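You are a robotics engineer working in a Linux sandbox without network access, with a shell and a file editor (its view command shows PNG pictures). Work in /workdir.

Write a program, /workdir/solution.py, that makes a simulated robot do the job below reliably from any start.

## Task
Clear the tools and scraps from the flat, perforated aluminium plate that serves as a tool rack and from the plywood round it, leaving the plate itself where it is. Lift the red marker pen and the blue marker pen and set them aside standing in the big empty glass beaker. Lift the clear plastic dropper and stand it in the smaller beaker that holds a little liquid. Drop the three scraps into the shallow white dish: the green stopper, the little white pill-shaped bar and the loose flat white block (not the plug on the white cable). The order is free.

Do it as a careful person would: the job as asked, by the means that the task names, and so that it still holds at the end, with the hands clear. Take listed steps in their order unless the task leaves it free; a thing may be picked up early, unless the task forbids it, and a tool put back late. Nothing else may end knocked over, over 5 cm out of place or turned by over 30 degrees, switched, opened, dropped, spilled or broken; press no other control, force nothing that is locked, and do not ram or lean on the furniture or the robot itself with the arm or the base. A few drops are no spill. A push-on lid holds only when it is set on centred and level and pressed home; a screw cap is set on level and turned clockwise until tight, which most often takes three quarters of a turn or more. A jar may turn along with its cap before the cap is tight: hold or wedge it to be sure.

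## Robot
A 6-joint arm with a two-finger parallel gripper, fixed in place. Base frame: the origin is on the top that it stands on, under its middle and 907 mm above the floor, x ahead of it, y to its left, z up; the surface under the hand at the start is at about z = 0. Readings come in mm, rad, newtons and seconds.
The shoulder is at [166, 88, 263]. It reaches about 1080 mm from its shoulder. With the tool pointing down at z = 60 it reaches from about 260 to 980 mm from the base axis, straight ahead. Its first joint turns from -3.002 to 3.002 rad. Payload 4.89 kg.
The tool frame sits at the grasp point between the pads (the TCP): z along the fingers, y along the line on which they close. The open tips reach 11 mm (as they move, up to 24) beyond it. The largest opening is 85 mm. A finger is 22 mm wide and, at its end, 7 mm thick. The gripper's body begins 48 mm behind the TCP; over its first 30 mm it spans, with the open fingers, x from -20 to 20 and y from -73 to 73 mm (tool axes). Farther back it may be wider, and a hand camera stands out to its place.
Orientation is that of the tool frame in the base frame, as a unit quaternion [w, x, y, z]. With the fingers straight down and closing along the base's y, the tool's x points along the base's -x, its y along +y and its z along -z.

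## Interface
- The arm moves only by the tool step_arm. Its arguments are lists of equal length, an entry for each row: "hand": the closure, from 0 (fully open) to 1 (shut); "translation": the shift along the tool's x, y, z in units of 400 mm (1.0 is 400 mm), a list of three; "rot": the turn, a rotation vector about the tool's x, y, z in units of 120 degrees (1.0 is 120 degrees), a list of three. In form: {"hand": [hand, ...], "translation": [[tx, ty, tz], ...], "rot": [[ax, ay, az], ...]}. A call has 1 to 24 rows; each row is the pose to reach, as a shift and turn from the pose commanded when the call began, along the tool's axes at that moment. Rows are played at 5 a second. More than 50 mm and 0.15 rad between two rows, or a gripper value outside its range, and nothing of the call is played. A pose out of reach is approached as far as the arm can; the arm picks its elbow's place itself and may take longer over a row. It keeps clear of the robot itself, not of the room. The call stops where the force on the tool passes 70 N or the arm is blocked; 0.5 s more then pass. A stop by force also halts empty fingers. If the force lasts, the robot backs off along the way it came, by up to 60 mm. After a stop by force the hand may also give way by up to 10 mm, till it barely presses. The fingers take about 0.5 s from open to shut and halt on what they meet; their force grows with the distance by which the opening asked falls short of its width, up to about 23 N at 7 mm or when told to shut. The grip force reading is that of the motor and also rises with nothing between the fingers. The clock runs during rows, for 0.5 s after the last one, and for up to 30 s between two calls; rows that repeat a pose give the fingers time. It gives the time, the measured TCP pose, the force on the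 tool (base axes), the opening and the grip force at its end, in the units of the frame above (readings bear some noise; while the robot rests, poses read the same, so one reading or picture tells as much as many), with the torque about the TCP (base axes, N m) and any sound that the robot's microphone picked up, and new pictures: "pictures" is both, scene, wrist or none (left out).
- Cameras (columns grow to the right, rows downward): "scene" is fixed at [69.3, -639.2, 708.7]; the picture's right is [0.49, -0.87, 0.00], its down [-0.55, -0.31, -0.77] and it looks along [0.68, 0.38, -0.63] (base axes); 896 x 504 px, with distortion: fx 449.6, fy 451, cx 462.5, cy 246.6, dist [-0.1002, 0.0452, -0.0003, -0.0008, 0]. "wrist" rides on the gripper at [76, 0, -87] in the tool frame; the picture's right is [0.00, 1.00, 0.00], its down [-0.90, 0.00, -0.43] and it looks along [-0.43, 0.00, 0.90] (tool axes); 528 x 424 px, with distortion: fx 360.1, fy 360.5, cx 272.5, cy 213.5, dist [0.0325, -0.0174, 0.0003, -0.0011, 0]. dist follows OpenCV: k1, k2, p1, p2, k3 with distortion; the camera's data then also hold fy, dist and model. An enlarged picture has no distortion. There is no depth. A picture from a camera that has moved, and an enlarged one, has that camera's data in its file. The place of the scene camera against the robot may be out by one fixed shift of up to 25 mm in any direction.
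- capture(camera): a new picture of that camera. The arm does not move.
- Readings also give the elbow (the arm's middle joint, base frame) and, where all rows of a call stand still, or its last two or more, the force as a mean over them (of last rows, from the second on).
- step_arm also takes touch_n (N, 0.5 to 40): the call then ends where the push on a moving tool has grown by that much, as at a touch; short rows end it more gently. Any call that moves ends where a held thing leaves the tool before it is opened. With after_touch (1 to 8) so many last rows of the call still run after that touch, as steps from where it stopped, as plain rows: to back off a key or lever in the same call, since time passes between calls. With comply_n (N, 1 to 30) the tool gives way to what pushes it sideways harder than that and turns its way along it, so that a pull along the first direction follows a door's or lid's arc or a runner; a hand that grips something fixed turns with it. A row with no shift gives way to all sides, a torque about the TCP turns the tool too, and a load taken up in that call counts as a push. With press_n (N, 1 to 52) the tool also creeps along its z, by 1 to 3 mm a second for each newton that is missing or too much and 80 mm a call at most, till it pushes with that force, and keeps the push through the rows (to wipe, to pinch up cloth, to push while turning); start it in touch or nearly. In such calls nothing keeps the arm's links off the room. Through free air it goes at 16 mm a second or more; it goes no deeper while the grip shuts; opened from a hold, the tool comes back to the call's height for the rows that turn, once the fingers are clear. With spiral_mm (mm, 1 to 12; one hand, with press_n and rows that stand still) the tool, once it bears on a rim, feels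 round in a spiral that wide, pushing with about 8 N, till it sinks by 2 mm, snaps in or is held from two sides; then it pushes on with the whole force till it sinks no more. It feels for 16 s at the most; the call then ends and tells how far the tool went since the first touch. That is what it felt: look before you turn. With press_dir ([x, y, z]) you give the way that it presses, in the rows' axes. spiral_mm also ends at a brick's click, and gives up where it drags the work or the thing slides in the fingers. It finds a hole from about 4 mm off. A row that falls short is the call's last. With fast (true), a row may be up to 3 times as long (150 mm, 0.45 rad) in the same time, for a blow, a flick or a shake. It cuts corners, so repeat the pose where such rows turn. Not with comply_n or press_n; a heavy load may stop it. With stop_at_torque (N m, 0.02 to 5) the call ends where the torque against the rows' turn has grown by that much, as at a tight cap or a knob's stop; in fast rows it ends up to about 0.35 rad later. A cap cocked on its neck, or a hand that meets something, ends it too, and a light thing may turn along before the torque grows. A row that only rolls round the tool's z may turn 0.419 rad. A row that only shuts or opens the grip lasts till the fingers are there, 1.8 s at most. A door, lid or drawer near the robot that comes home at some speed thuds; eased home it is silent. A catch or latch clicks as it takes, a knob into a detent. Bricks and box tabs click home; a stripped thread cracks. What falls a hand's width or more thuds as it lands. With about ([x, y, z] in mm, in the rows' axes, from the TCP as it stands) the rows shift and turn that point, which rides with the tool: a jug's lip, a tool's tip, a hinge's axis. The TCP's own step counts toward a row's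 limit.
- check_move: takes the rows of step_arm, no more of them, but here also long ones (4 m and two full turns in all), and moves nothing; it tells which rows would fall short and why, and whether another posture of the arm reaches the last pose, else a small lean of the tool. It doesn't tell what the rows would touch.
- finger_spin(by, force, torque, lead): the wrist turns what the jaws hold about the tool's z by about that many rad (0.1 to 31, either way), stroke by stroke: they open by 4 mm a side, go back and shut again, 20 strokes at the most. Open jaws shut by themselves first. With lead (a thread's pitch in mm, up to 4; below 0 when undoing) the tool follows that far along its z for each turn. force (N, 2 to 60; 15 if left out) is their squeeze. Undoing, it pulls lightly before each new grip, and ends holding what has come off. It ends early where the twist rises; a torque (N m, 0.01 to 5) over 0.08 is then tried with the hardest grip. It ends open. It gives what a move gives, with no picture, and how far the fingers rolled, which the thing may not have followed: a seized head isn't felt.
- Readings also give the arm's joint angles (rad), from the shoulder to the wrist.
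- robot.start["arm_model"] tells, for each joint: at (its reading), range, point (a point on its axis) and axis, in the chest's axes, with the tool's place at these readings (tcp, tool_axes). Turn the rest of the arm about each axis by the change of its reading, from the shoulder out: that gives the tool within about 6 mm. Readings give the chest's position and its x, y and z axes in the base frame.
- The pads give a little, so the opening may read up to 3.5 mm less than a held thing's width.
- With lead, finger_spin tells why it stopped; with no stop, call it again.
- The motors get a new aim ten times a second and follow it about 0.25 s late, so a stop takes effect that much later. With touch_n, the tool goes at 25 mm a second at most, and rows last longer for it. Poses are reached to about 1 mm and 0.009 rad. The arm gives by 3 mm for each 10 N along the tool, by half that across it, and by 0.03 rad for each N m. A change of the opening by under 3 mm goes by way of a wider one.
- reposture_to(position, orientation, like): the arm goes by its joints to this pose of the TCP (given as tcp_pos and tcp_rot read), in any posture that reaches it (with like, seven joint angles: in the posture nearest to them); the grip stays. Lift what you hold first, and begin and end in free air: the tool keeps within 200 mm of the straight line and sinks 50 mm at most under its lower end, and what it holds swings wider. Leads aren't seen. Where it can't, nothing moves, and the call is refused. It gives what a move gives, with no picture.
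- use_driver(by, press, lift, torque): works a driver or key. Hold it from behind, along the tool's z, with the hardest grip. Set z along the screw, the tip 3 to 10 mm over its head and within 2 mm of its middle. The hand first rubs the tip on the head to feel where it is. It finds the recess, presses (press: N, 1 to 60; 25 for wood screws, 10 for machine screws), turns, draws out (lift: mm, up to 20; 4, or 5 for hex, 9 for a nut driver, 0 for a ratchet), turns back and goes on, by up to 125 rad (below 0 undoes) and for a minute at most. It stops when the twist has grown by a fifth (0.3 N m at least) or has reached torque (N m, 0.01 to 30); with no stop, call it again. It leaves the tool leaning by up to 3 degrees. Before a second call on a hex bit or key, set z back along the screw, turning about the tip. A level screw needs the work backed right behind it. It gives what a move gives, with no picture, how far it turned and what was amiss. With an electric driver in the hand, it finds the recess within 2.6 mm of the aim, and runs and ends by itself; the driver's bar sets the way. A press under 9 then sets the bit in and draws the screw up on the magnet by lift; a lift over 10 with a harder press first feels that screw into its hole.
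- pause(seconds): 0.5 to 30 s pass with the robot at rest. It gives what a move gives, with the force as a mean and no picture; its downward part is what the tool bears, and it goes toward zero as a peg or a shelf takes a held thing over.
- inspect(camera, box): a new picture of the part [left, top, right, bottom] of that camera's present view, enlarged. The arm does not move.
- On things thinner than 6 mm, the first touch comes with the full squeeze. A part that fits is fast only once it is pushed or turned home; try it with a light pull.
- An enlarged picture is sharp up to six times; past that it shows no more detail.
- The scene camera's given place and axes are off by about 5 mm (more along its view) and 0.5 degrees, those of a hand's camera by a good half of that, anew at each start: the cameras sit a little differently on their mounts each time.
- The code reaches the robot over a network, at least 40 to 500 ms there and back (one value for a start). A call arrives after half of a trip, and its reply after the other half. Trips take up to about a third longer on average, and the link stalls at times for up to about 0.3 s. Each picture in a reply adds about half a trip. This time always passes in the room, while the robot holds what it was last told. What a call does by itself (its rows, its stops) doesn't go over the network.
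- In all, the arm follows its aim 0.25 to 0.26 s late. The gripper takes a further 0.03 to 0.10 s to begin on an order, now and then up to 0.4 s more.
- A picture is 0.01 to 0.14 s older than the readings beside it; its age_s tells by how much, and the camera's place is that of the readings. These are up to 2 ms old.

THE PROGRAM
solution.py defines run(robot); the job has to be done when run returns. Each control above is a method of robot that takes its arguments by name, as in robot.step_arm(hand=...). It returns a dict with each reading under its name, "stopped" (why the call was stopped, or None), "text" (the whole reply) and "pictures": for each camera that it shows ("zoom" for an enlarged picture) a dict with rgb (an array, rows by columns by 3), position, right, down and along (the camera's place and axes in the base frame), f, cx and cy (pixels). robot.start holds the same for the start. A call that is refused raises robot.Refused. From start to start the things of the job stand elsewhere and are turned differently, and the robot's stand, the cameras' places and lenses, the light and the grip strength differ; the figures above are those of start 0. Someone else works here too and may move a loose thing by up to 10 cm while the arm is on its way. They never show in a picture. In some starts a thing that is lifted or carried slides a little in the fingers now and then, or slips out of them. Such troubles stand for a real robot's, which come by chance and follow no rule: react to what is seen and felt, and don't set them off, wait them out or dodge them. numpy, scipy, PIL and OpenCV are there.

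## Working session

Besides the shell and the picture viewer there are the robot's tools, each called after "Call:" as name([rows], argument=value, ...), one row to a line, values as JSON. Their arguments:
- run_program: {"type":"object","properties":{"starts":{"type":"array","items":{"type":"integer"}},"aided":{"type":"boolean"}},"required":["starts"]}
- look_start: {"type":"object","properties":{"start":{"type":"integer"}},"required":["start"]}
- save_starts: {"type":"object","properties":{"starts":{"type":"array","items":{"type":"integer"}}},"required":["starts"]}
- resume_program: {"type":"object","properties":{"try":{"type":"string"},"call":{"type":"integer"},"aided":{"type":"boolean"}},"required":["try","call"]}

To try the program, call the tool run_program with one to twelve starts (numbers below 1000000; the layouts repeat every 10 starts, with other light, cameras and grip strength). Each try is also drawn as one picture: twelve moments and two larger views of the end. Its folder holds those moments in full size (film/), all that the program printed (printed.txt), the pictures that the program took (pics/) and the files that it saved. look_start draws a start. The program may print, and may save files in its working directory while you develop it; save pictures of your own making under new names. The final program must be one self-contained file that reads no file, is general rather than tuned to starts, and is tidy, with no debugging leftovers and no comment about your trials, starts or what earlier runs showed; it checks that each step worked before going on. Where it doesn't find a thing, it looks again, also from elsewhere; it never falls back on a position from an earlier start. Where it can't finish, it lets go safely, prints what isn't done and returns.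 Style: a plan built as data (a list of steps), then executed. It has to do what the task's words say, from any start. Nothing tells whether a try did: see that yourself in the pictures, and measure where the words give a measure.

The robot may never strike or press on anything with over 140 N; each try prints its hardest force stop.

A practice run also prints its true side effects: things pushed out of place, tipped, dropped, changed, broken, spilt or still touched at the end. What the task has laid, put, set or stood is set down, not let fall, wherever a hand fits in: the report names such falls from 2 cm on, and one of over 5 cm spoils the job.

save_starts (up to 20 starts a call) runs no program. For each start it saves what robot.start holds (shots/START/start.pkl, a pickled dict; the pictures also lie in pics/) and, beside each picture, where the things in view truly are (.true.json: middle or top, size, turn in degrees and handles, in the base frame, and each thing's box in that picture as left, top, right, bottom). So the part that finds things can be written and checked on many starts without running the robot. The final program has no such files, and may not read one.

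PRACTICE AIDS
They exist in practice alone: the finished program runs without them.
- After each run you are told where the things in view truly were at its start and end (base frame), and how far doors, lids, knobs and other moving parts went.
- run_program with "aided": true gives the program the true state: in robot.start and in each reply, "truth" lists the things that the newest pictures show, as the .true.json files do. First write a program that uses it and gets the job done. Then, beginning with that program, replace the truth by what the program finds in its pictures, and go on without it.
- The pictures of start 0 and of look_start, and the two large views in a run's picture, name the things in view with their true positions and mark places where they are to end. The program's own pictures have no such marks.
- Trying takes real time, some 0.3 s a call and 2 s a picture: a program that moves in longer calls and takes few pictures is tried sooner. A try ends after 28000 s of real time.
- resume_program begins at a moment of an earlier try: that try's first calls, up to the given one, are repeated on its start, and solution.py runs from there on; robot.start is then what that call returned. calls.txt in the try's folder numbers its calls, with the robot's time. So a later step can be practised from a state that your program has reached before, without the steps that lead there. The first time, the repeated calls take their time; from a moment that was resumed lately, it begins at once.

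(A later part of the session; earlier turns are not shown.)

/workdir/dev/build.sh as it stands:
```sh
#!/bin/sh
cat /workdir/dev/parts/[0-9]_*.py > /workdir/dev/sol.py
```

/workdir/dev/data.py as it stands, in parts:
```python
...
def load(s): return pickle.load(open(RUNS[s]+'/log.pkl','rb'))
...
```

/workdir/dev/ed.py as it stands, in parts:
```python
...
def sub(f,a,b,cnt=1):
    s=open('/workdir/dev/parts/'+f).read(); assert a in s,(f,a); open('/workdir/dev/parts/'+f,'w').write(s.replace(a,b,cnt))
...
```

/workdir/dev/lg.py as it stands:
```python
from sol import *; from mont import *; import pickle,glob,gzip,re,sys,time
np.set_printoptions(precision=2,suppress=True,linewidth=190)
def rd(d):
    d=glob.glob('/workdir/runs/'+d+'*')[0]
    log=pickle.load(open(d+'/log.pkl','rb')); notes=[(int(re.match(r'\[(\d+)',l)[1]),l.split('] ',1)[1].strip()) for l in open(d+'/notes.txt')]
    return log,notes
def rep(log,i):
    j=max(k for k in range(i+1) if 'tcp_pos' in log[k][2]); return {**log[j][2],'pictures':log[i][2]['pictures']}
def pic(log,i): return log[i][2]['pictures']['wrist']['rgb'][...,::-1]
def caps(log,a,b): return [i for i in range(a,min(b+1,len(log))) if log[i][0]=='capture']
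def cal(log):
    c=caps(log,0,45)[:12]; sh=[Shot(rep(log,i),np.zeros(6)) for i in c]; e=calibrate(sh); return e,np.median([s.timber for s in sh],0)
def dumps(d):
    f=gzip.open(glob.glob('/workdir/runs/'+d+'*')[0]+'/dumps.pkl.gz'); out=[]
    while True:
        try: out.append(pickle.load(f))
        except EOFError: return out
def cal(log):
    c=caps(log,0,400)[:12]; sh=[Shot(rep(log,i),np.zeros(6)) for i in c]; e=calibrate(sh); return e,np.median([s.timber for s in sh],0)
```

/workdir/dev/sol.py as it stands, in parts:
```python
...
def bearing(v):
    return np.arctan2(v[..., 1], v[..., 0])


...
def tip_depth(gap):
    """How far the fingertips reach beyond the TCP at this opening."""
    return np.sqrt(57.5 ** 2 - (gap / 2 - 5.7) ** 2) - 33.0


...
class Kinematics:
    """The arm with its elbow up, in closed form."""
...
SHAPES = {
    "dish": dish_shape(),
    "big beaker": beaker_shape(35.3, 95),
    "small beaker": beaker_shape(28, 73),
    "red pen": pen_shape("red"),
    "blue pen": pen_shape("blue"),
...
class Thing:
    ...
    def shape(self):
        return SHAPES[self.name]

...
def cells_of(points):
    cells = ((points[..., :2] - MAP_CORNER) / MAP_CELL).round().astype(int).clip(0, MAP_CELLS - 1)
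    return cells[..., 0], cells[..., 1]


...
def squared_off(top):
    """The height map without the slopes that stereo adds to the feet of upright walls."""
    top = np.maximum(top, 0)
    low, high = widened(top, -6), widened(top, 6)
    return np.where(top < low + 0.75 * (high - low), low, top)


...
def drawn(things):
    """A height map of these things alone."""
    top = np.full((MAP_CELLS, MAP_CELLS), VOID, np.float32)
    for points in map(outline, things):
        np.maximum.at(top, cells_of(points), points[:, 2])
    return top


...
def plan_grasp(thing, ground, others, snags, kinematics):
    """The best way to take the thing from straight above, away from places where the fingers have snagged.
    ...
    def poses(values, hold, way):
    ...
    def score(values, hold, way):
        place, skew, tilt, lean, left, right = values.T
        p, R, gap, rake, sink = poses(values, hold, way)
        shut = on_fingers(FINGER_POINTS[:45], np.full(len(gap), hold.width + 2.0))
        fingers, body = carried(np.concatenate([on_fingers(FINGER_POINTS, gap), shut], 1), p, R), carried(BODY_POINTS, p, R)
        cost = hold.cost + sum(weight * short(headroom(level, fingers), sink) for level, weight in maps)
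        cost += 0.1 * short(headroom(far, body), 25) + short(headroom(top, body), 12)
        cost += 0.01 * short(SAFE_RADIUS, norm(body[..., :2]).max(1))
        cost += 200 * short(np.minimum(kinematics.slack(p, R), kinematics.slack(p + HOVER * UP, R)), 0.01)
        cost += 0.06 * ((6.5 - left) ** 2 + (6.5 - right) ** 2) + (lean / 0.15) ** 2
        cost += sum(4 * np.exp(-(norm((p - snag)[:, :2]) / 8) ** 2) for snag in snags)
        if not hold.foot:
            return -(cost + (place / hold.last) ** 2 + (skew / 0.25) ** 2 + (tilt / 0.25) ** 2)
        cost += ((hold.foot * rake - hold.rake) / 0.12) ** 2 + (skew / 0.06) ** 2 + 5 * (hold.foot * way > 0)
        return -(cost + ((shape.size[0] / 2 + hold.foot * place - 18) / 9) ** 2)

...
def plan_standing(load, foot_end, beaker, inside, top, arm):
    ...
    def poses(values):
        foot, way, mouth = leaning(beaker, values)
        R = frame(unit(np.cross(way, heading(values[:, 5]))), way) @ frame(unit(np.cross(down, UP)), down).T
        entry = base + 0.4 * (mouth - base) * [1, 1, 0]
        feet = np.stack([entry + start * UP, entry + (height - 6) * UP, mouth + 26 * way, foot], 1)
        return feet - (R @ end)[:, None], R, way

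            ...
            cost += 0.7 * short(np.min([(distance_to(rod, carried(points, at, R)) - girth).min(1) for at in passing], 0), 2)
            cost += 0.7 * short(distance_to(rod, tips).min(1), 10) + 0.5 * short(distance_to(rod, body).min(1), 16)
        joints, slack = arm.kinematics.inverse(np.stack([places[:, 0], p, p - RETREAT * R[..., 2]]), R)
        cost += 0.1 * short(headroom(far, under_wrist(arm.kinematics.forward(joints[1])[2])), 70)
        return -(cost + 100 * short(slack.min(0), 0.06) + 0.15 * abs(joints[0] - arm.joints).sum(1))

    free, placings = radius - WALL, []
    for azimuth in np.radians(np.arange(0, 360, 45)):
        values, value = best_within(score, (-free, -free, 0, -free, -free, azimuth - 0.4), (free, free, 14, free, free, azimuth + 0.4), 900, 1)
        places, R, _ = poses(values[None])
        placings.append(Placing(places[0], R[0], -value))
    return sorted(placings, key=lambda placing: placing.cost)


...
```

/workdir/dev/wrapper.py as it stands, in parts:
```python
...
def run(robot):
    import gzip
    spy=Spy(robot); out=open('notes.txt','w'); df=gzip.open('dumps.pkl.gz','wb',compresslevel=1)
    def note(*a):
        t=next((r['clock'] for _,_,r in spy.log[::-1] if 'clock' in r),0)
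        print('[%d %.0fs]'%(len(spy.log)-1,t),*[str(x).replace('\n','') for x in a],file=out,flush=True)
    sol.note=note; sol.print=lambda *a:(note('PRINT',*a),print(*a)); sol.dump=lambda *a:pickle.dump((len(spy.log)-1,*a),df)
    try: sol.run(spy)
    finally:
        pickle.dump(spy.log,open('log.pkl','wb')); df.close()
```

View /workdir/runs/010_start21/film.png

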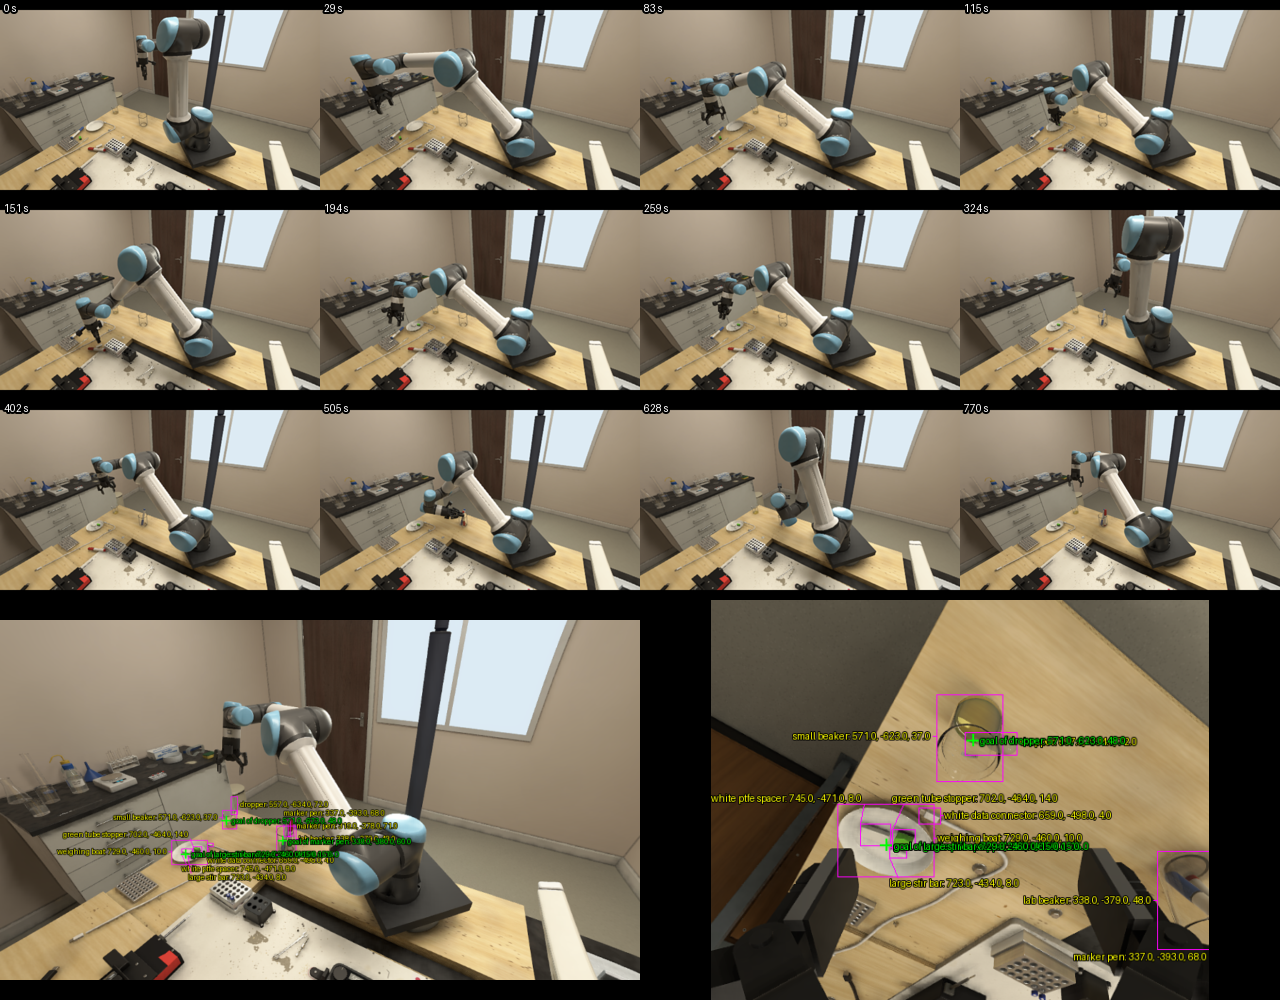

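```bash
cd /workdir/dev; cat > t15.py <<'E'
from lg import *
for d,a,b in (('010_start12',308,319),('010_start22',309,320),('010_start23',112,122),('010_start28',112,122)):
    log,notes=rd(d); print(d)
    for i in range(a,b):
        n,k,r=log[i]
        if 'finger_gap' in r: print(i,n,r['clock'],np.round(k.get('hand',[]),2)[:7],r['finger_gap'],r['finger_force'],r['tcp_pos'],r.get('stopped'))
log,notes=rd('010_start12'); print(log[310][2]['text'])
E
python t15.py; grep -E "placing|grasp red" ../runs/010_start21/notes.txt | cut -c1-220
```

```text
010_start12
308 step_arm 451.0 [0.78 0.78 0.78 0.78 0.78 0.78 0.78] 18.9 0.0 [965.0, -252.1, 27.6] stopped in row 10: the force on the tool changed by as much as was asked; the commanded pose now lies on the row's line, as far along as the tool got
309 step_arm 452.1 [0.78 0.78] 19.2 0.0 [965.0, -251.8, 28.5] None
310 step_arm 458.9 [0.82 0.87 0.92 1.   1.  ] 8.0 4.6 [965.0, -251.8, 28.5] None
311 step_arm 460.6 [1. 1. 1. 1. 1.] 8.0 4.8 [965.0, -252.1, 40.2] None
312 step_arm 462.0 [1. 1. 1. 1.] 8.0 4.4 [964.5, -250.9, 68.3] None
314 step_arm 465.4 [1. 1. 1. 1. 1. 1. 1.] 8.0 4.8 [712.4, -363.1, 72.8] None
316 step_arm 468.1 [1. 1. 1. 1. 1. 1. 1.] 8.0 4.7 [712.7, -362.6, 34.2] None
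317 step_arm 469.3 [1. 1. 1. 1. 1. 1. 1.] 8.0 3.9 [712.8, -362.8, 32.3] stopped in row 3: the force on the tool changed by as much as was asked; the commanded pose now lies on the row's line, as far along as the tool got
318 step_arm 470.4 [1. 1.] 8.0 4.6 [712.8, -362.6, 34.0] None
010_start22
309 step_arm 456.8 [0.81 0.81 0.81 0.81 0.81 0.81 0.81] 16.0 0.0 [965.0, -248.8, 28.8] stopped in row 6: the force on the tool changed by as much as was asked; the commanded pose now lies on the row's line, as far along as the tool got
310 step_arm 457.9 [0.81 0.81] 16.0 0.1 [964.0, -248.8, 29.9] None
311 step_arm 465.4 [0.86 0.91 0.95 1.   1.  ] 7.4 6.7 [964.0, -248.7, 29.8] None
312 step_arm 467.0 [1. 1. 1. 1. 1.] 7.4 6.6 [963.8, -248.6, 40.7] None
313 step_arm 468.5 [1. 1. 1. 1.] 7.4 7.0 [963.7, -248.5, 68.5] None
315 step_arm 471.9 [1. 1. 1. 1. 1. 1. 1.] 7.4 7.1 [713.0, -360.6, 77.4] None
317 step_arm 474.7 [1. 1. 1. 1. 1. 1. 1.] 7.4 6.6 [713.5, -361.2, 36.7] None
318 step_arm 476.3 [1. 1. 1. 1. 1. 1. 1.] 7.4 6.5 [714.7, -360.1, 33.6] stopped in row 5: the force on the tool changed by as much as was asked; the commanded pose now lies on the row's line, as far along as the tool got
319 step_arm 477.4 [1. 1.] 7.4 6.8 [714.6, -360.1, 35.9] None
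010_start23
112 step_arm 186.3 [0.75 0.75 0.75 0.75 0.75 0.75 0.75] 22.2 0.1 [863.8, -329.1, 36.9] None
113 step_arm 193.8 [0.79 0.84 0.89 0.94 1.   1.  ] 8.9 6.8 [863.7, -329.1, 37.2] None
114 step_arm 195.4 [1. 1. 1. 1. 1.] 8.9 7.5 [862.1, -329.2, 48.0] None
115 step_arm 196.8 [1. 1. 1. 1.] 8.9 7.1 [863.0, -329.8, 76.8] None
117 step_arm 199.4 [1. 1. 1. 1. 1. 1. 1.] 8.9 7.2 [685.3, -397.2, 68.4] None
119 step_arm 201.9 [1. 1. 1. 1. 1. 1. 1.] 8.9 7.5 [684.7, -398.1, 32.8] None
120 step_arm 203.7 [1. 1. 1. 1. 1. 1. 1.] 8.9 6.9 [684.3, -398.2, 28.9] stopped in row 6: the force on the tool changed by as much as was asked; the commanded pose now lies on the row's line, as far along as the tool got
121 step_arm 204.6 [1. 1.] 8.9 7.0 [684.4, -398.2, 29.8] None
010_start28
112 step_arm 211.2 [0.75 0.75 0.75 0.75 0.75 0.75 0.75] 21.6 0.1 [749.4, -313.9, 24.0] stopped in row 12: the force on the tool changed by as much as was asked; the commanded pose now lies on the row's line, as far along as the tool got
113 step_arm 212.3 [0.75 0.75] 21.6 0.0 [749.6, -313.9, 25.6] None
114 step_arm 214.1 [0.79 0.84 0.89 0.94 1.   1.  ] 8.8 38.3 [749.6, -313.9, 25.5] None
115 step_arm 215.8 [1. 1. 1. 1. 1.] 8.8 37.2 [749.5, -313.9, 37.8] None
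116 step_arm 217.2 [1. 1. 1. 1.] 8.8 37.8 [750.5, -313.3, 65.5] None
118 step_arm 220.8 [1. 1. 1. 1. 1. 1. 1.] 8.8 37.9 [650.2, -363.4, 69.4] None
120 step_arm 223.6 [1. 1. 1. 1. 1. 1. 1.] 8.8 37.9 [652.0, -363.7, 33.1] None
121 step_arm 225.2 [1. 1. 1. 1. 1. 1. 1.] 8.8 37.4 [651.6, -363.6, 29.3] stopped in row 5: the force on the tool changed by as much as was asked; the commanded pose now lies on the row's line, as far along as the tool got
clock: 458.9
tcp_pos: [965.0, -251.8, 28.5]
tcp_rot: [0.2, -0.285, 0.932, 0.103]
contact_force: [1.0, -0.3, 0.2]
mean force: [-0.08, 0.02, 0.11]
moment: [-0.01, -0.01, 0.01]
finger_gap: 8.0
finger_force: 4.6
joint angles: [-0.525, 1.328, 0.0, 0.585, 2.042, 1.136, -1.091]
elbow: [419.4, -200.0, 365.6]
joints allow a turn about the tool's z of: [4.014, -1.92]
chest position: [0.1, -0.1, 262.9]
chest axes: [[1.0, 0.0, 0.0], [0.0, 1.0, 0.0], [0.0, 0.0, 1.0]]
[152 281s] placing [[ 314. -410.  237.] [ 314. -410.  209.] [ 315. -413.  191.] [ 334. -393.  125.]] [-0.63 -0.46 -0.62] [-0.27 -0.27  0.92] 2.2
[192 333s] grasp red pen [ 643.5 -175.7   46.9] [-0.88  0.46 -0.12] [ 0.11 -0.06 -0.99] gap 28.5 sink 4.8 enough -1.2 cost 4.4 (30, 54, 16.6, False, -1, 0.0, 0.28)
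[217 372s] placing [[ 527. -660.  234.] [ 527. -660.  206.] [ 529. -658.  190.] [ 546. -642.  144.]] [-0.41 -0.49 -0.77] [ 0.35  0.31 -0.88] 1.1
[257 421s] grasp red pen [ 641.7 -175.5   45.8] [-0.89  0.45 -0.14] [ 0.12 -0.05 -0.99] gap 28.4 sink 4.7 enough -1.3 cost 4.3 (30, 54, 16.6, False, -1, 0.0, 0.28)
[270 448s] placing [[ 352. -378.  270.] [ 352. -378.  197.] [ 350. -366.  177.] [ 351. -366.  125.]] [-0.94  0.15 -0.3 ] [-0.02 -0.01  1.  ] 6.5
[289 481s] placing [[ 350. -375.  271.] [ 350. -375.  199.] [ 348. -364.  179.] [ 350. -364.  125.]] [-0.94  0.16 -0.3 ] [-0.03  0.    1.  ] 6.3
[323 539s] grasp red pen [ 642.2 -175.8   46.6] [-0.89  0.43 -0.11] [ 0.09 -0.07 -0.99] gap 30.4 sink 4.9 enough -1.1 cost 3.7 (30, 54, 16.6, False, -1, 0.0, 0.28)
[336 564s] placing [[ 351. -378.  270.] [ 351. -378.  198.] [ 349. -367.  178.] [ 351. -366.  125.]] [-0.95  0.11 -0.3 ] [-0.04 -0.02  1.  ] 6.4
[355 598s] placing [[ 330. -378.  272.] [ 330. -378.  200.] [ 324. -371.  180.] [ 326. -363.  129.]] [-0.14 -0.9  -0.41] [-0.05 -0.15  0.99] 6.8
[389 657s] grasp red pen [ 722.9 -219.6   32. ] [ 0.88 -0.33 -0.35] [-0.27  0.27 -0.92] gap 34.6 sink 5.3 enough -0.7 cost 4.8 (-54, -30, 18.5, False, 1, 0.5, 0.28)
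[403 687s] placing [[ 332. -383.  283.] [ 332. -383.  211.] [ 326. -377.  191.] [ 329. -365.  128.]] [-0.13 -0.91 -0.4 ] [ 0.04  0.19 -0.98] 4.4
```

```bash
cd /workdir/dev; cat > t15.py <<'E'
from lg import *
for d in sorted(glob.glob('/workdir/runs/0*')):
    try: log=pickle.load(open(d+'/log.pkl','rb'))
    except Exception as e: print(d,'no log'); continue
    mx=max(r.get('finger_force',0) for _,_,r in log); prev=None
    for i,(n,k,r) in enumerate(log):
        if 'finger_gap' not in r: continue
        if n=='step_arm' and k['hand'][-1]==1 and prev['finger_gap']>r['finger_gap']+3 and r['finger_gap']<10:
            print(d[-12:],i,'max %.0f'%mx,'dt %.1f'%(r['clock']-prev['clock']),prev['finger_gap'],(85*(1-np.array(k['hand']))).round(1),r['finger_gap'],r['finger_force'],r['tcp_pos'][2],r['contact_force'])
        prev=r
E
python t15.py
```

```text
Traceback (most recent call last):
  File "/workdir/dev/t15.py", line 5, in <module>
    mx=max(r.get('finger_force',0) for _,_,r in log); prev=None
  File "/workdir/dev/t15.py", line 5, in <genexpr>
    mx=max(r.get('finger_force',0) for _,_,r in log); prev=None
                                       ^^^^^
ValueError: too many values to unpack (expected 3)
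```

```bash
cd /workdir/dev; sed -i "s/runs\/0\*'))/runs\/0*'))[3:]/; s/^    mx=/    log=[e[:3] for e in log]\n    mx=/" t15.py; python t15.py
```

```text
Traceback (most recent call last):
  File "/workdir/dev/t15.py", line 5, in <module>
    log=[e[:3] for e in log]
         ~^^^^
KeyError: slice(None, 3, None)
```

```bash
cd /workdir/dev; sed -i "s/^    log=\[e\[:3\] for e in log\]/    if not isinstance(log[0],tuple) or len(log[0])!=3: continue/" t15.py; python t15.py
```

```text
/workdir/runs/005_start13 no log
/006_start13 90 max 38 dt 2.4 21.5 [17.6 13.6  9.6  5.6  0.   0. ] 8.8 37.5 36.6 [0.5, -0.9, 0.1]
/007_start10 202 max 42 dt 7.6 19.9 [16.9 12.9  8.9  4.9  0.   0. ] 8.8 13.0 36.7 [-0.3, 0.2, 0.7]
/007_start11 88 max 28 dt 7.7 22.0 [18.1 14.1 10.1  6.1  0.   0. ] 8.8 4.8 36.1 [0.0, -0.5, 0.6]
/007_start14 70 max 35 dt 2.3 20.4 [16.7 12.7  8.7  4.7  0.   0. ] 8.7 22.5 26.1 [-0.3, 0.8, -0.7]
/007_start15 89 max 24 dt 2.8 21.1 [17.5 13.5  9.5  5.5  0.   0. ] 9.2 17.1 36.3 [-2.1, -0.9, 2.6]
/007_start16 89 max 26 dt 7.1 22.0 [17.6 13.6  9.6  5.6  0.   0. ] 9.0 8.5 25.0 [-1.5, 0.0, 4.2]
/workdir/runs/007_start17 no log
/007_start18 90 max 22 dt 7.8 21.8 [17.5 13.5  9.5  5.5  0.   0. ] 8.7 5.2 25.4 [0.2, 0.2, 0.3]
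/007_start19 214 max 21 dt 6.5 19.3 [15. 11.  7.  0.  0.] 8.9 4.2 25.6 [0.4, 0.3, -0.6]
/009_start12 300 max 30 dt 2.9 20.9 [17.5 13.5  9.5  5.5  0.   0. ] 7.3 22.9 29.6 [0.5, 0.6, 0.3]
/009_start17 117 max 32 dt 7.5 23.1 [18.9 14.9 10.9  6.9  0.   0. ] 8.7 7.5 24.8 [-0.1, 0.0, 0.7]
/009_start17 153 max 32 dt 2.3 16.6 [0. 0. 0. 0. 0. 0. 0. 0. 0. 0. 0.] 0.0 26.0 126.7 [1.1, -0.3, 1.2]
/009_start20 82 max 45 dt 2.0 32.8 [29. 25. 21. 17.  0.  0.] 0.4 36.6 24.3 [-0.1, 0.4, 0.5]
/009_start20 334 max 45 dt 7.4 21.3 [17.5 13.5  9.5  5.5  0.   0. ] 8.9 11.2 37.8 [-0.4, -0.4, 0.2]
/009_start22 289 max 30 dt 1.6 17.8 [14.2 10.2  6.2  0.   0. ] 7.8 29.7 30.4 [0.7, 0.6, -0.8]
/009_start22 293 max 30 dt 2.9 7.8 [0. 0. 0. 0. 0. 0. 0. 0. 0. 0. 0. 0. 0.] 0.1 23.4 171.6 [0.2, 0.4, 0.1]
/009_start24 47 max 43 dt 2.0 25.7 [22.2 18.2 14.2 10.2  0.   0. ] 0.1 32.8 41.4 [-0.1, 0.0, -0.1]
/009_start24 102 max 43 dt 7.6 22.1 [17.6 13.6  9.6  5.6  0.   0. ] 9.0 7.8 25.0 [0.4, -0.6, 1.3]
/009_start26 116 max 22 dt 7.2 22.4 [18. 14. 10.  6.  0.  0.] 8.8 6.8 24.6 [0.5, 0.4, 2.8]
/009_start27 117 max 43 dt 7.7 22.3 [18.4 14.4 10.4  6.4  0.   0. ] 8.8 6.7 25.4 [0.1, 0.7, 0.0]
/010_start12 310 max 30 dt 6.8 19.2 [14.9 10.9  6.9  0.   0. ] 8.0 4.6 28.5 [1.0, -0.3, 0.2]
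/010_start21 114 max 41 dt 2.3 21.1 [16.8 12.8  8.8  4.8  0.   0. ] 8.6 25.7 36.1 [-0.4, 0.4, 0.2]
/010_start22 311 max 31 dt 7.5 16.0 [12.  8.  4.  0.  0.] 7.4 6.7 29.8 [0.1, 0.2, 0.0]
/010_start23 113 max 31 dt 7.5 22.2 [17.5 13.5  9.5  5.5  0.   0. ] 8.9 6.8 37.2 [-0.8, 1.2, 1.0]
/010_start25 114 max 36 dt 3.1 22.1 [17.4 13.4  9.4  5.4  0.   0. ] 8.6 24.8 37.0 [0.4, 0.1, 1.5]
/010_start28 114 max 38 dt 1.8 21.6 [17.5 13.5  9.5  5.5  0.   0. ] 8.8 38.3 25.5 [-0.2, -0.4, 0.3]
/010_start29 114 max 32 dt 7.7 21.7 [18.1 14.1 10.1  6.1  0.   0. ] 8.9 8.7 25.1 [-0.3, -0.7, 0.2]
```

```bash
cd /workdir/dev; cat mont.py; cat > t16.py <<'E'
from lg import *
import sol
ims=[]
for d in ('010_start12','010_start22'):
    log,notes=rd(d); kin=Kinematics(log[0][2])
    for e in dumps(d):
        if e[1]=='grasp' and e[2].name=='bar':
            i,_,thing,ground,others,g=e
            keep=SHAPES['bar'].holds
            for h in keep:
                SHAPES['bar'].holds=(h,)
                g=plan_grasp(thing,ground,others,[],kin)
                print(d,i,h.crosswise,g.p.round(1),g.R[:,2].round(2),'gap %.1f sink %.1f enough %.1f cost %.1f'%(g.gap,g.sink,g.enough,g.cost))
            SHAPES['bar'].holds=keep
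            a,b=cells_of(thing.centre); top=np.maximum(np.maximum(squared_off(ground),others),drawn([thing]))[a-40:a+40,b-40:b+40][::-1,::-1]
            ims.append(cv2.resize(cv2.applyColorMap(np.uint8((top*10).clip(0,255)),cv2.COLORMAP_TURBO),None,fx=4,fy=4,interpolation=cv2.INTER_NEAREST))
            c=caps(log,0,i)[-3:]
pics=np.hstack([pic(log,k) for k in c]); top=np.hstack(ims)
out=np.zeros((top.shape[0]+pics.shape[0],max(top.shape[1],pics.shape[1]),3),np.uint8); out[:top.shape[0],:top.shape[1]]=top; out[top.shape[0]:,:pics.shape[1]]=pics
cv2.imwrite('m0.png',out)
E
python t16.py
```

```text
import sys,cv2,numpy as np
def mont(ims,cols,out,labels=None,scale=1):
    ims=[cv2.imread(i) if isinstance(i,str) else i for i in ims]
    ims=[np.dstack([i]*3) if i.ndim==2 else i for i in ims]
    if scale!=1: ims=[cv2.resize(i,None,fx=scale,fy=scale,interpolation=cv2.INTER_AREA if scale<1 else cv2.INTER_CUBIC) for i in ims]
    h=max(i.shape[0] for i in ims);w=max(i.shape[1] for i in ims)
    rows=-(-len(ims)//cols)
    M=np.zeros((rows*h,cols*w,3),np.uint8)
    for k,i in enumerate(ims):
        i=i.copy()
        if labels: cv2.putText(i,str(labels[k]),(4,16),0,0.55,(0,0,255),2)
        M[k//cols*h:k//cols*h+i.shape[0],k%cols*w:k%cols*w+i.shape[1]]=i
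    cv2.imwrite(out,M)
if __name__=='__main__':
    fs=sys.argv[4:]
    mont(fs,int(sys.argv[2]),sys.argv[1],[f.split('/')[-1][:-4] for f in fs],float(sys.argv[3]))
010_start12 105 False [ 964.8 -249.9   28.4] [ 0.25  0.18 -0.95] gap 19.9 sink 3.4 enough -1.5 cost 8.5
010_start12 105 True [ 971.8 -246.9   28.6] [ 0.08 -0.12 -0.99] gap 32.2 sink 4.9 enough -0.0 cost 50.1
010_start12 301 False [ 964.3 -250.9   28.1] [ 0.31  0.31 -0.9 ] gap 21.9 sink 2.5 enough -2.4 cost 8.4
010_start12 301 True [ 972.8 -246.9   29.5] [ 0.09 -0.1  -0.99] gap 33.9 sink 4.9 enough 0.0 cost 46.1
010_start22 105 False [ 967.5 -245.6   29.1] [ 0.11  0.05 -0.99] gap 20.2 sink 5.0 enough 0.1 cost 6.7
010_start22 105 True [ 969.5 -244.2   28.2] [ 0.09 -0.04 -1.  ] gap 33.7 sink 5.6 enough 0.7 cost 50.9
010_start22 302 False [ 964.2 -248.1   26.6] [ 0.38  0.26 -0.89] gap 15.0 sink 2.2 enough -2.7 cost 10.6
010_start22 302 True [ 970.8 -245.6   28.3] [ 0.1  -0.05 -0.99] gap 32.8 sink 5.4 enough 0.5 cost 49.6
```

View /workdir/dev/m0.png

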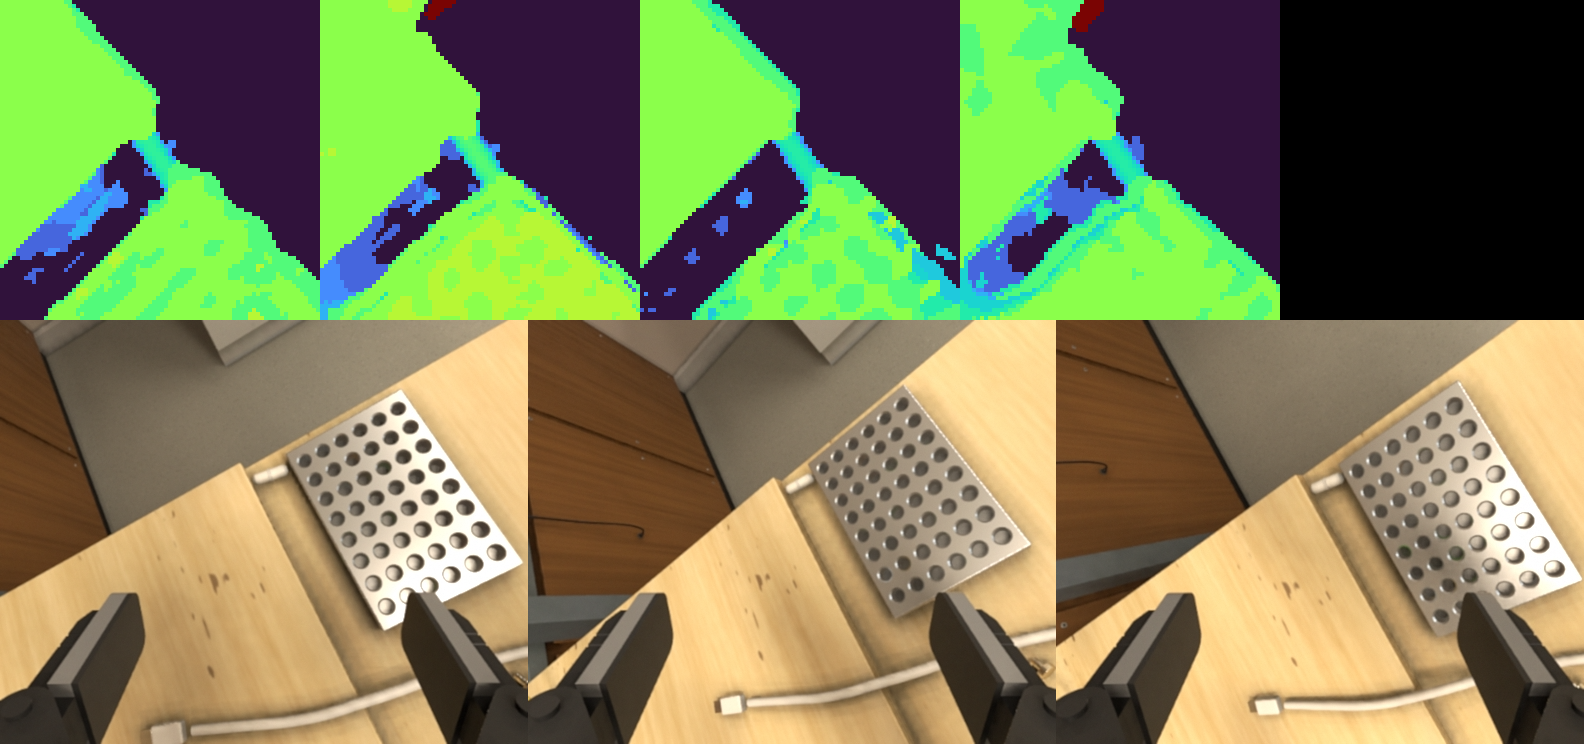

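```bash
cd /workdir/dev; cat > e.py <<'E'
from ed import *
sub('5_plan.py',"""(skew / 0.25) ** 2 + (tilt / 0.25) ** 2)""","""(skew / 0.25) ** 2 + (tilt / (0.12 if shape.profile else 0.25)) ** 2)""")
sub('5_plan.py',"""(-free, -free, 0, -free, -free, azimuth - 0.4), (free, free, 14, free, free, azimuth + 0.4), 900, 1)
        places, R, _ = poses(values[None])
""","""(-free, -free, 0, -free, -free, azimuth - 0.4), (free, free, 12, free, free, azimuth + 0.4), 900, 1)
        places, R, _ = poses(values[None])
        places[0, -1, 2] -= values[2]
""")
E
cat ed.py; python e.py; ./build.sh; cat > t17.py <<'E'
from lg import *
import sol
G=sol.Grasp
for d in sorted(glob.glob('/workdir/runs/009*')+glob.glob('/workdir/runs/01*')):
    d=d.split('/')[-1]
    log,notes=rd(d); kin=Kinematics(log[0][2])
    if d<'010': sol.Grasp=namedtuple("Grasp","p R gap sink hold cost")
    es=dumps(d); sol.Grasp=G
    for e in es:
        if e[1]=='grasp' and e[2].name=='bar':
            i,_,thing,ground,others,g0=e
            g=plan_grasp(thing,ground,others,[],kin)
            tip=g.p+g.R[:,2]*tip_depth(g.gap)
            print(d,i,g.hold.crosswise,(tip-thing.centre).round(1),'x %.0f'%(np.degrees(bearing(g.R[:,0]))%180),'bar %.0f'%(np.degrees(bearing(thing.axis))%180),g.R[:,2].round(2),'gap %.1f sink %.1f enough %.1f cost %.1f'%(g.gap,g.sink,g.enough,g.cost),'| was',g0.R[:,2].round(2),'%.1f'%g0.cost)
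E
python t17.py
```

```text
import re
def sub(f,a,b,cnt=1):
    s=open('/workdir/dev/parts/'+f).read(); assert a in s,(f,a); open('/workdir/dev/parts/'+f,'w').write(s.replace(a,b,cnt))
def method(f,name,new,indent='    '):
    s=open('/workdir/dev/parts/'+f).read()
    m=re.search(r'^%sdef %s\(.*?(?=^%s(?:def |# ---|@)|^\S|\Z)'%(indent,name,indent),s,re.S|re.M) if indent else re.search(r'^def %s\(.*?(?=^(?:def |class |# ---|@)|\Z)'%name,s,re.S|re.M)
    assert m,name
    old=m.group(0); tail=old[len(old.rstrip('\n')):]
    open('/workdir/dev/parts/'+f,'w').write(s[:m.start()]+(new.strip('\n')+tail if new else '')+s[m.end():])
009_start12 109 False [ 1.1 -1.   0.1] x 39 bar 35 [ 0.11  0.03 -0.99] gap 21.2 sink 5.1 enough 0.2 cost 10.5 | was [ 0.35  0.27 -0.9 ] 9.8
009_start12 281 False [ 1.9 -0.7 -0. ] x 35 bar 34 [ 0.13  0.09 -0.99] gap 18.1 sink 4.6 enough -0.3 cost 12.3 | was [ 0.38  0.26 -0.89] 12.1
009_start12 292 False [-0.2 -1.  -0. ] x 33 bar 34 [ 0.13  0.11 -0.99] gap 18.4 sink 4.6 enough -0.3 cost 15.1 | was [ 0.23  0.3  -0.92] 14.2
009_start17 109 False [-4.3 -3.7 -0. ] x 34 bar 35 [ 0.01  0.01 -1.  ] gap 21.3 sink 5.9 enough 1.0 cost 1.1 | was [ 0.06  0.05 -1.  ] 0.9
009_start20 326 False [-1.2 -0.2 -0. ] x 15 bar 15 [ 0.06 -0.01 -1.  ] gap 21.2 sink 5.5 enough 0.6 cost 0.8 | was [ 0.07  0.   -1.  ] 0.5
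009_start22 109 False [-0.3 -1.   0. ] x 35 bar 35 [ 0.08 -0.02 -1.  ] gap 18.9 sink 5.4 enough 0.5 cost 6.8 | was [ 0.36  0.29 -0.89] 8.1
009_start22 270 False [-0.4 -0.4 -0. ] x 33 bar 34 [ 0.14  0.16 -0.98] gap 20.5 sink 4.3 enough -0.6 cost 13.9 | was [ 0.21  0.29 -0.93] 12.3
009_start22 281 False [-0.6  0.7 -0. ] x 36 bar 34 [ 0.1   0.06 -0.99] gap 19.2 sink 4.9 enough 0.0 cost 9.3 | was [ 0.37  0.26 -0.89] 9.8
009_start24 94 False [ 0.7  2.1 -0. ] x 68 bar 67 [ 0.01 -0.01 -1.  ] gap 21.5 sink 5.9 enough 1.0 cost 0.4 | was [ 0.01 -0.01 -1.  ] 0.4
009_start26 109 False [ 0.2 -7.2  0. ] x 97 bar 92 [-0. -0. -1.] gap 23.3 sink 5.9 enough 1.0 cost 1.5 | was [ 0.    0.01 -1.  ] 1.5
009_start27 109 False [-7.1 -5.2  0. ] x 36 bar 35 [ 0. -0. -1.] gap 21.7 sink 5.9 enough 1.0 cost 0.8 | was [ 0.02  0.02 -1.  ] 0.9
010_start12 105 False [ 0.2 -0.9  0.1] x 36 bar 35 [ 0.1  -0.01 -1.  ] gap 21.0 sink 5.3 enough 0.4 cost 10.7 | was [ 0.18  0.14 -0.97] 9.8
010_start12 301 False [ 1.7  0.8 -0. ] x 32 bar 34 [ 0.21  0.3  -0.93] gap 19.0 sink 3.2 enough -1.7 cost 17.2 | was [ 0.32  0.3  -0.9 ] 8.5
010_start21 105 False [2.4 2.  0. ] x 47 bar 42 [ 0.  0. -1.] gap 23.3 sink 5.9 enough 1.0 cost 0.9 | was [-0.   -0.01 -1.  ] 0.9
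010_start22 105 False [ 0.5 -1.4  0.1] x 37 bar 34 [ 0.1   0.03 -0.99] gap 20.0 sink 5.1 enough 0.2 cost 7.4 | was [ 0.11  0.04 -0.99] 6.8
010_start22 302 False [ 2.4  0.3 -0. ] x 36 bar 35 [ 0.14  0.13 -0.98] gap 16.7 sink 4.4 enough -0.5 cost 15.5 | was [ 0.38  0.27 -0.89] 10.2
010_start23 105 False [ 0.6 -1.2  0. ] x 120 bar 120 [ 0.   -0.03 -1.  ] gap 21.3 sink 5.7 enough 0.8 cost 1.0 | was [ 0.04 -0.07 -1.  ] 0.8
010_start25 105 False [-0.4  0.2 -0. ] x 144 bar 144 [ 0. -0. -1.] gap 21.4 sink 5.9 enough 1.0 cost 0.0 | was [ 0.01 -0.01 -1.  ] 0.0
010_start28 104 False [-0. -0.  0.] x 58 bar 58 [-0. -0. -1.] gap 21.5 sink 5.9 enough 1.0 cost 0.0 | was [-0. -0. -1.] 0.0
010_start29 105 False [-3.8 -5.2 -0. ] x 53 bar 56 [ 0.  0. -1.] gap 22.1 sink 5.9 enough 1.0 cost 1.2 | was [ 0.02  0.02 -1.  ] 1.2
```

```bash
cd /workdir/dev; python - <<'E'
s=open('wrapper.py').read()
s=s.replace("    try: sol.run(spy)","    if os.path.exists('/workdir/dev/override.py'): exec(open('/workdir/dev/override.py').read(),sol.__dict__)\n    try: sol.run(spy)")
open('wrapper.py','w').write(s)
E
cp wrapper.py ../solution.py; cat > override.py <<'E'
PLAN=[s for s in PLAN if s.thing=='bar']
ROUNDS=(20,30,30)
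E
```

```text
(no output)
```

Call:
run_program(starts=[2,12,22,32,42,52])

```text
start 2: the program ran to its end; ended at 142 s after 69 calls; force stops 0; side effects: none; picture: runs/011_start2/film.png
truly, at the start (base frame, mm): marker pen middle [848.0, -205.0, 21.0], turned 45.0 degrees; lab beaker middle [272.0, -318.0, 48.0], turned 92.0 degrees; marker pen middle [824.0, -336.0, 9.0], turned -102.0 degrees; dropper middle [811.0, -210.0, 7.0], turned 45.0 degrees; small beaker middle [450.0, -572.0, 37.0], turned -56.0 degrees; green tube stopper middle [887.0, -224.0, 22.0], turned -27.0 degrees; weighing boat middle [728.0, -389.0, 10.0], turned -45.0 degrees; white ptfe spacer middle [697.0, -198.0, 4.0], turned -122.0 degrees
truly, at the end (base frame, mm): marker pen middle [848.0, -205.0, 21.0], turned 45.0 degrees; lab beaker middle [272.0, -318.0, 48.0], turned 92.0 degrees; marker pen middle [824.0, -336.0, 9.0], turned -102.0 degrees; dropper middle [811.0, -210.0, 7.0], turned 45.0 degrees; small beaker middle [450.0, -572.0, 37.0], turned -56.0 degrees; green tube stopper middle [887.0, -224.0, 22.0], turned -27.0 degrees; weighing boat middle [728.0, -389.0, 10.0], turned -45.0 degrees; white ptfe spacer middle [697.0, -198.0, 4.0], turned -122.0 degrees; large stir bar middle [722.0, -366.0, 8.0], turned 151.0 degrees; white data connector middle [659.0, -427.0, 4.0], turned -40.0 degrees; white data cable middle [731.0, -237.0, 6.0]; aluminum well plate middle [888.0, -244.0, 6.0], turned -45.0 degrees; aluminum vial block middle [552.0, -96.0, 33.0], turned -45.0 degrees; vial cap middle [552.0, -58.0, 65.0], turned -45.0 degrees; sample vial middle [552.0, -58.0, 49.0], turned -45.0 degrees; white data connector middle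 [978.0, -68.0, 16.0], turned 30.0 degrees
All things are in their places.

start 12: the program ran to its end; ended at 135 s after 65 calls; force stops 0; side effects: none; picture: runs/011_start12/film.png
truly, at the start (base frame, mm): marker pen middle [848.0, -205.0, 21.0], turned 45.0 degrees; lab beaker middle [272.0, -318.0, 48.0], turned 92.0 degrees; marker pen middle [824.0, -336.0, 9.0], turned -102.0 degrees; dropper middle [811.0, -210.0, 7.0], turned 45.0 degrees; small beaker middle [450.0, -572.0, 37.0], turned -56.0 degrees; green tube stopper middle [887.0, -224.0, 22.0], turned -27.0 degrees; weighing boat middle [728.0, -389.0, 10.0], turned -45.0 degrees; white ptfe spacer middle [697.0, -198.0, 4.0], turned -122.0 degrees; large stir bar middle [971.0, -244.0, 4.0], turned -146.0 degrees
truly, at the end (base frame, mm): marker pen middle [848.0, -205.0, 21.0], turned 45.0 degrees; lab beaker middle [272.0, -318.0, 48.0], turned 92.0 degrees; marker pen middle [824.0, -336.0, 9.0], turned -102.0 degrees; dropper middle [811.0, -210.0, 7.0], turned 45.0 degrees; small beaker middle [450.0, -572.0, 37.0], turned -56.0 degrees; green tube stopper middle [887.0, -224.0, 22.0], turned -27.0 degrees; weighing boat middle [728.0, -389.0, 10.0], turned -45.0 degrees; large stir bar middle [721.0, -365.0, 8.0], turned 151.0 degrees; white data connector middle [659.0, -427.0, 4.0], turned -40.0 degrees; white data cable middle [731.0, -237.0, 6.0]; aluminum well plate middle [888.0, -244.0, 6.0], turned -45.0 degrees; aluminum vial block middle [552.0, -96.0, 33.0], turned -45.0 degrees; white data connector middle [978.0, -68.0, 16.0], turned 30.0 degrees
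All things are in their places.

start 22: the program ran to its end; ended at 132 s after 66 calls; force stops 0; side effects: none; picture: runs/011_start22/film.png
truly, at the start (base frame, mm): marker pen middle [848.0, -204.0, 21.0], turned 45.0 degrees; lab beaker middle [272.0, -318.0, 48.0], turned 92.0 degrees; marker pen middle [824.0, -336.0, 9.0], turned -102.0 degrees; dropper middle [811.0, -210.0, 7.0], turned 45.0 degrees; small beaker middle [451.0, -572.0, 37.0], turned -56.0 degrees; green tube stopper middle [888.0, -224.0, 22.0], turned -27.0 degrees; weighing boat middle [728.0, -389.0, 10.0], turned -45.0 degrees; white ptfe spacer middle [697.0, -197.0, 4.0], turned -122.0 degrees; large stir bar middle [971.0, -244.0, 4.0], turned -146.0 degrees; vial cap middle [552.0, -58.0, 65.0], turned -45.0 degrees; vial cap middle [539.0, -45.0, 65.0], turned -45.0 degrees; aluminum vial block middle [552.0, -96.0, 33.0], turned -45.0 degrees; sample vial middle [552.0, -58.0, 49.0], turned -45.0 degrees; sample vial middle [539.0, -45.0, 49.0], turned -45.0 degrees; open vial middle [442.0, -3.0, 58.0], turned -45.0 degrees; open vial middle [461.0, 16.0, 58.0], turned -45.0 degrees
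truly, at the end (base frame, mm): marker pen middle [848.0, -204.0, 21.0], turned 45.0 degrees; lab beaker middle [272.0, -318.0, 48.0], turned 92.0 degrees; marker pen middle [824.0, -336.0, 9.0], turned -102.0 degrees; dropper middle [811.0, -210.0, 7.0], turned 45.0 degrees; small beaker middle [451.0, -572.0, 37.0], turned -56.0 degrees; green tube stopper middle [888.0, -224.0, 22.0], turned -27.0 degrees; weighing boat middle [728.0, -389.0, 10.0], turned -45.0 degrees; white ptfe spacer middle [697.0, -197.0, 4.0], turned -122.0 degrees; large stir bar middle [721.0, -363.0, 8.0], turned 151.0 degrees; white data connector middle [659.0, -427.0, 4.0], turned -40.0 degrees; white data cable middle [731.0, -237.0, 6.0]; aluminum well plate middle [888.0, -243.0, 6.0], turned -45.0 degrees; aluminum vial block middle [552.0, -96.0, 33.0], turned -45.0 degrees; vial cap middle [552.0, -58.0, 65.0], turned -45.0 degrees; sample vial middle [552.0, -58.0, 49.0], turned -45.0 degrees; white data connector middle [978.0, -67.0, 16.0], turned 30.0 degrees
All things are in their places.

start 32: the program ran to its end; ended at 195 s after 108 calls; force stops 0; side effects: none; picture: runs/011_start32/film.png
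truly, at the start (base frame, mm): marker pen middle [848.0, -205.0, 21.0], turned 45.0 degrees; lab beaker middle [272.0, -318.0, 48.0], turned 92.0 degrees; marker pen middle [824.0, -336.0, 9.0], turned -102.0 degrees; dropper middle [811.0, -210.0, 7.0], turned 45.0 degrees; small beaker middle [450.0, -572.0, 37.0], turned -56.0 degrees; green tube stopper middle [887.0, -224.0, 22.0], turned -27.0 degrees; weighing boat middle [728.0, -389.0, 10.0], turned -45.0 degrees; white ptfe spacer middle [697.0, -198.0, 4.0], turned -122.0 degrees; large stir bar middle [971.0, -244.0, 4.0], turned -146.0 degrees
truly, at the end (base frame, mm): marker pen middle [848.0, -205.0, 21.0], turned 45.0 degrees; lab beaker middle [272.0, -318.0, 48.0], turned 92.0 degrees; marker pen middle [824.0, -336.0, 9.0], turned -102.0 degrees; dropper middle [811.0, -210.0, 7.0], turned 45.0 degrees; small beaker middle [450.0, -572.0, 37.0], turned -56.0 degrees; green tube stopper middle [887.0, -224.0, 22.0], turned -27.0 degrees; weighing boat middle [728.0, -389.0, 10.0], turned -45.0 degrees; white ptfe spacer middle [697.0, -198.0, 4.0], turned -122.0 degrees; large stir bar middle [720.0, -366.0, 8.0], turned 152.0 degrees; white data connector middle [659.0, -427.0, 4.0], turned -40.0 degrees; white data cable middle [731.0, -237.0, 6.0]; aluminum well plate middle [888.0, -244.0, 6.0], turned -45.0 degrees; aluminum vial block middle [552.0, -96.0, 33.0], turned -45.0 degrees; vial cap middle [552.0, -58.0, 65.0], turned -45.0 degrees; white data connector middle [978.0, -68.0, 16.0], turned 30.0 degrees; vial cap middle [539.0, -45.0, 65.0], turned -45.0 degrees
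All things are in their places.

start 42: the program ran to its end; ended at 131 s after 66 calls; force stops 0; side effects: none; picture: runs/011_start42/film.png
truly, at the start (base frame, mm): marker pen middle [848.0, -204.0, 21.0], turned 45.0 degrees; lab beaker middle [272.0, -318.0, 48.0], turned 92.0 degrees; marker pen middle [824.0, -336.0, 9.0], turned -102.0 degrees; dropper middle [811.0, -210.0, 7.0], turned 45.0 degrees; small beaker middle [451.0, -572.0, 37.0], turned -56.0 degrees; green tube stopper middle [888.0, -224.0, 22.0], turned -27.0 degrees; weighing boat middle [728.0, -389.0, 10.0], turned -45.0 degrees; white ptfe spacer middle [697.0, -197.0, 4.0], turned -122.0 degrees; vial cap middle [539.0, -45.0, 65.0], turned -45.0 degrees; vial cap middle [552.0, -58.0, 65.0], turned -45.0 degrees; open vial middle [461.0, 16.0, 58.0], turned -45.0 degrees; sample vial middle [552.0, -58.0, 49.0], turned -45.0 degrees; open vial middle [442.0, -3.0, 58.0], turned -45.0 degrees; aluminum vial block middle [552.0, -96.0, 33.0], turned -45.0 degrees; solvent vial middle [787.0, 185.0, 67.0], turned -45.0 degrees; solvent vial middle [824.0, 147.0, 67.0], turned -45.0 degrees
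truly, at the end (base frame, mm): marker pen middle [848.0, -204.0, 21.0], turned 45.0 degrees; lab beaker middle [272.0, -318.0, 48.0], turned 92.0 degrees; marker pen middle [824.0, -336.0, 9.0], turned -102.0 degrees; dropper middle [811.0, -210.0, 7.0], turned 45.0 degrees; small beaker middle [451.0, -572.0, 37.0], turned -56.0 degrees; green tube stopper middle [888.0, -224.0, 22.0], turned -27.0 degrees; weighing boat middle [729.0, -389.0, 10.0], turned -45.0 degrees; white ptfe spacer middle [697.0, -197.0, 4.0], turned -122.0 degrees; large stir bar middle [722.0, -364.0, 8.0], turned 151.0 degrees; white data connector middle [659.0, -427.0, 4.0], turned -40.0 degrees; white data cable middle [731.0, -237.0, 6.0]; aluminum well plate middle [888.0, -243.0, 6.0], turned -45.0 degrees; aluminum vial block middle [552.0, -96.0, 33.0], turned -45.0 degrees
All things are in their places.

start 52: the program ran to its end; ended at 146 s after 65 calls; force stops 0; side effects: none; picture: runs/011_start52/film.png
truly, at the start (base frame, mm): marker pen middle [848.0, -204.0, 21.0], turned 45.0 degrees; lab beaker middle [272.0, -318.0, 48.0], turned 92.0 degrees; marker pen middle [824.0, -336.0, 9.0], turned -102.0 degrees; dropper middle [811.0, -210.0, 7.0], turned 45.0 degrees; small beaker middle [451.0, -572.0, 37.0], turned -56.0 degrees; green tube stopper middle [888.0, -224.0, 22.0], turned -27.0 degrees; weighing boat middle [728.0, -389.0, 10.0], turned -45.0 degrees; white ptfe spacer middle [697.0, -197.0, 4.0], turned -122.0 degrees; large stir bar middle [971.0, -244.0, 4.0], turned -146.0 degrees; vial cap middle [552.0, -58.0, 65.0], turned -45.0 degrees; vial cap middle [539.0, -45.0, 65.0], turned -45.0 degrees; sample vial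 middle [539.0, -45.0, 49.0], turned -45.0 degrees; aluminum vial block middle [552.0, -96.0, 33.0], turned -45.0 degrees; open vial middle [442.0, -3.0, 58.0], turned -45.0 degrees; white data cable middle [731.0, -237.0, 6.0]; screw middle [796.0, -167.0, 5.0], turned -25.0 degrees
truly, at the end (base frame, mm): marker pen middle [848.0, -204.0, 21.0], turned 45.0 degrees; lab beaker middle [272.0, -318.0, 48.0], turned 92.0 degrees; marker pen middle [824.0, -336.0, 9.0], turned -102.0 degrees; dropper middle [811.0, -210.0, 7.0], turned 45.0 degrees; small beaker middle [451.0, -572.0, 37.0], turned -56.0 degrees; green tube stopper middle [888.0, -224.0, 22.0], turned -27.0 degrees; weighing boat middle [729.0, -389.0, 10.0], turned -45.0 degrees; white ptfe spacer middle [697.0, -197.0, 4.0], turned -122.0 degrees; large stir bar middle [721.0, -365.0, 8.0], turned 151.0 degrees; white data connector middle [659.0, -427.0, 4.0], turned -40.0 degrees; white data cable middle [731.0, -237.0, 6.0]; aluminum well plate middle [888.0, -243.0, 6.0], turned -45.0 degrees; aluminum vial block middle [552.0, -96.0, 33.0], turned -45.0 degrees
All things are in their places.
```

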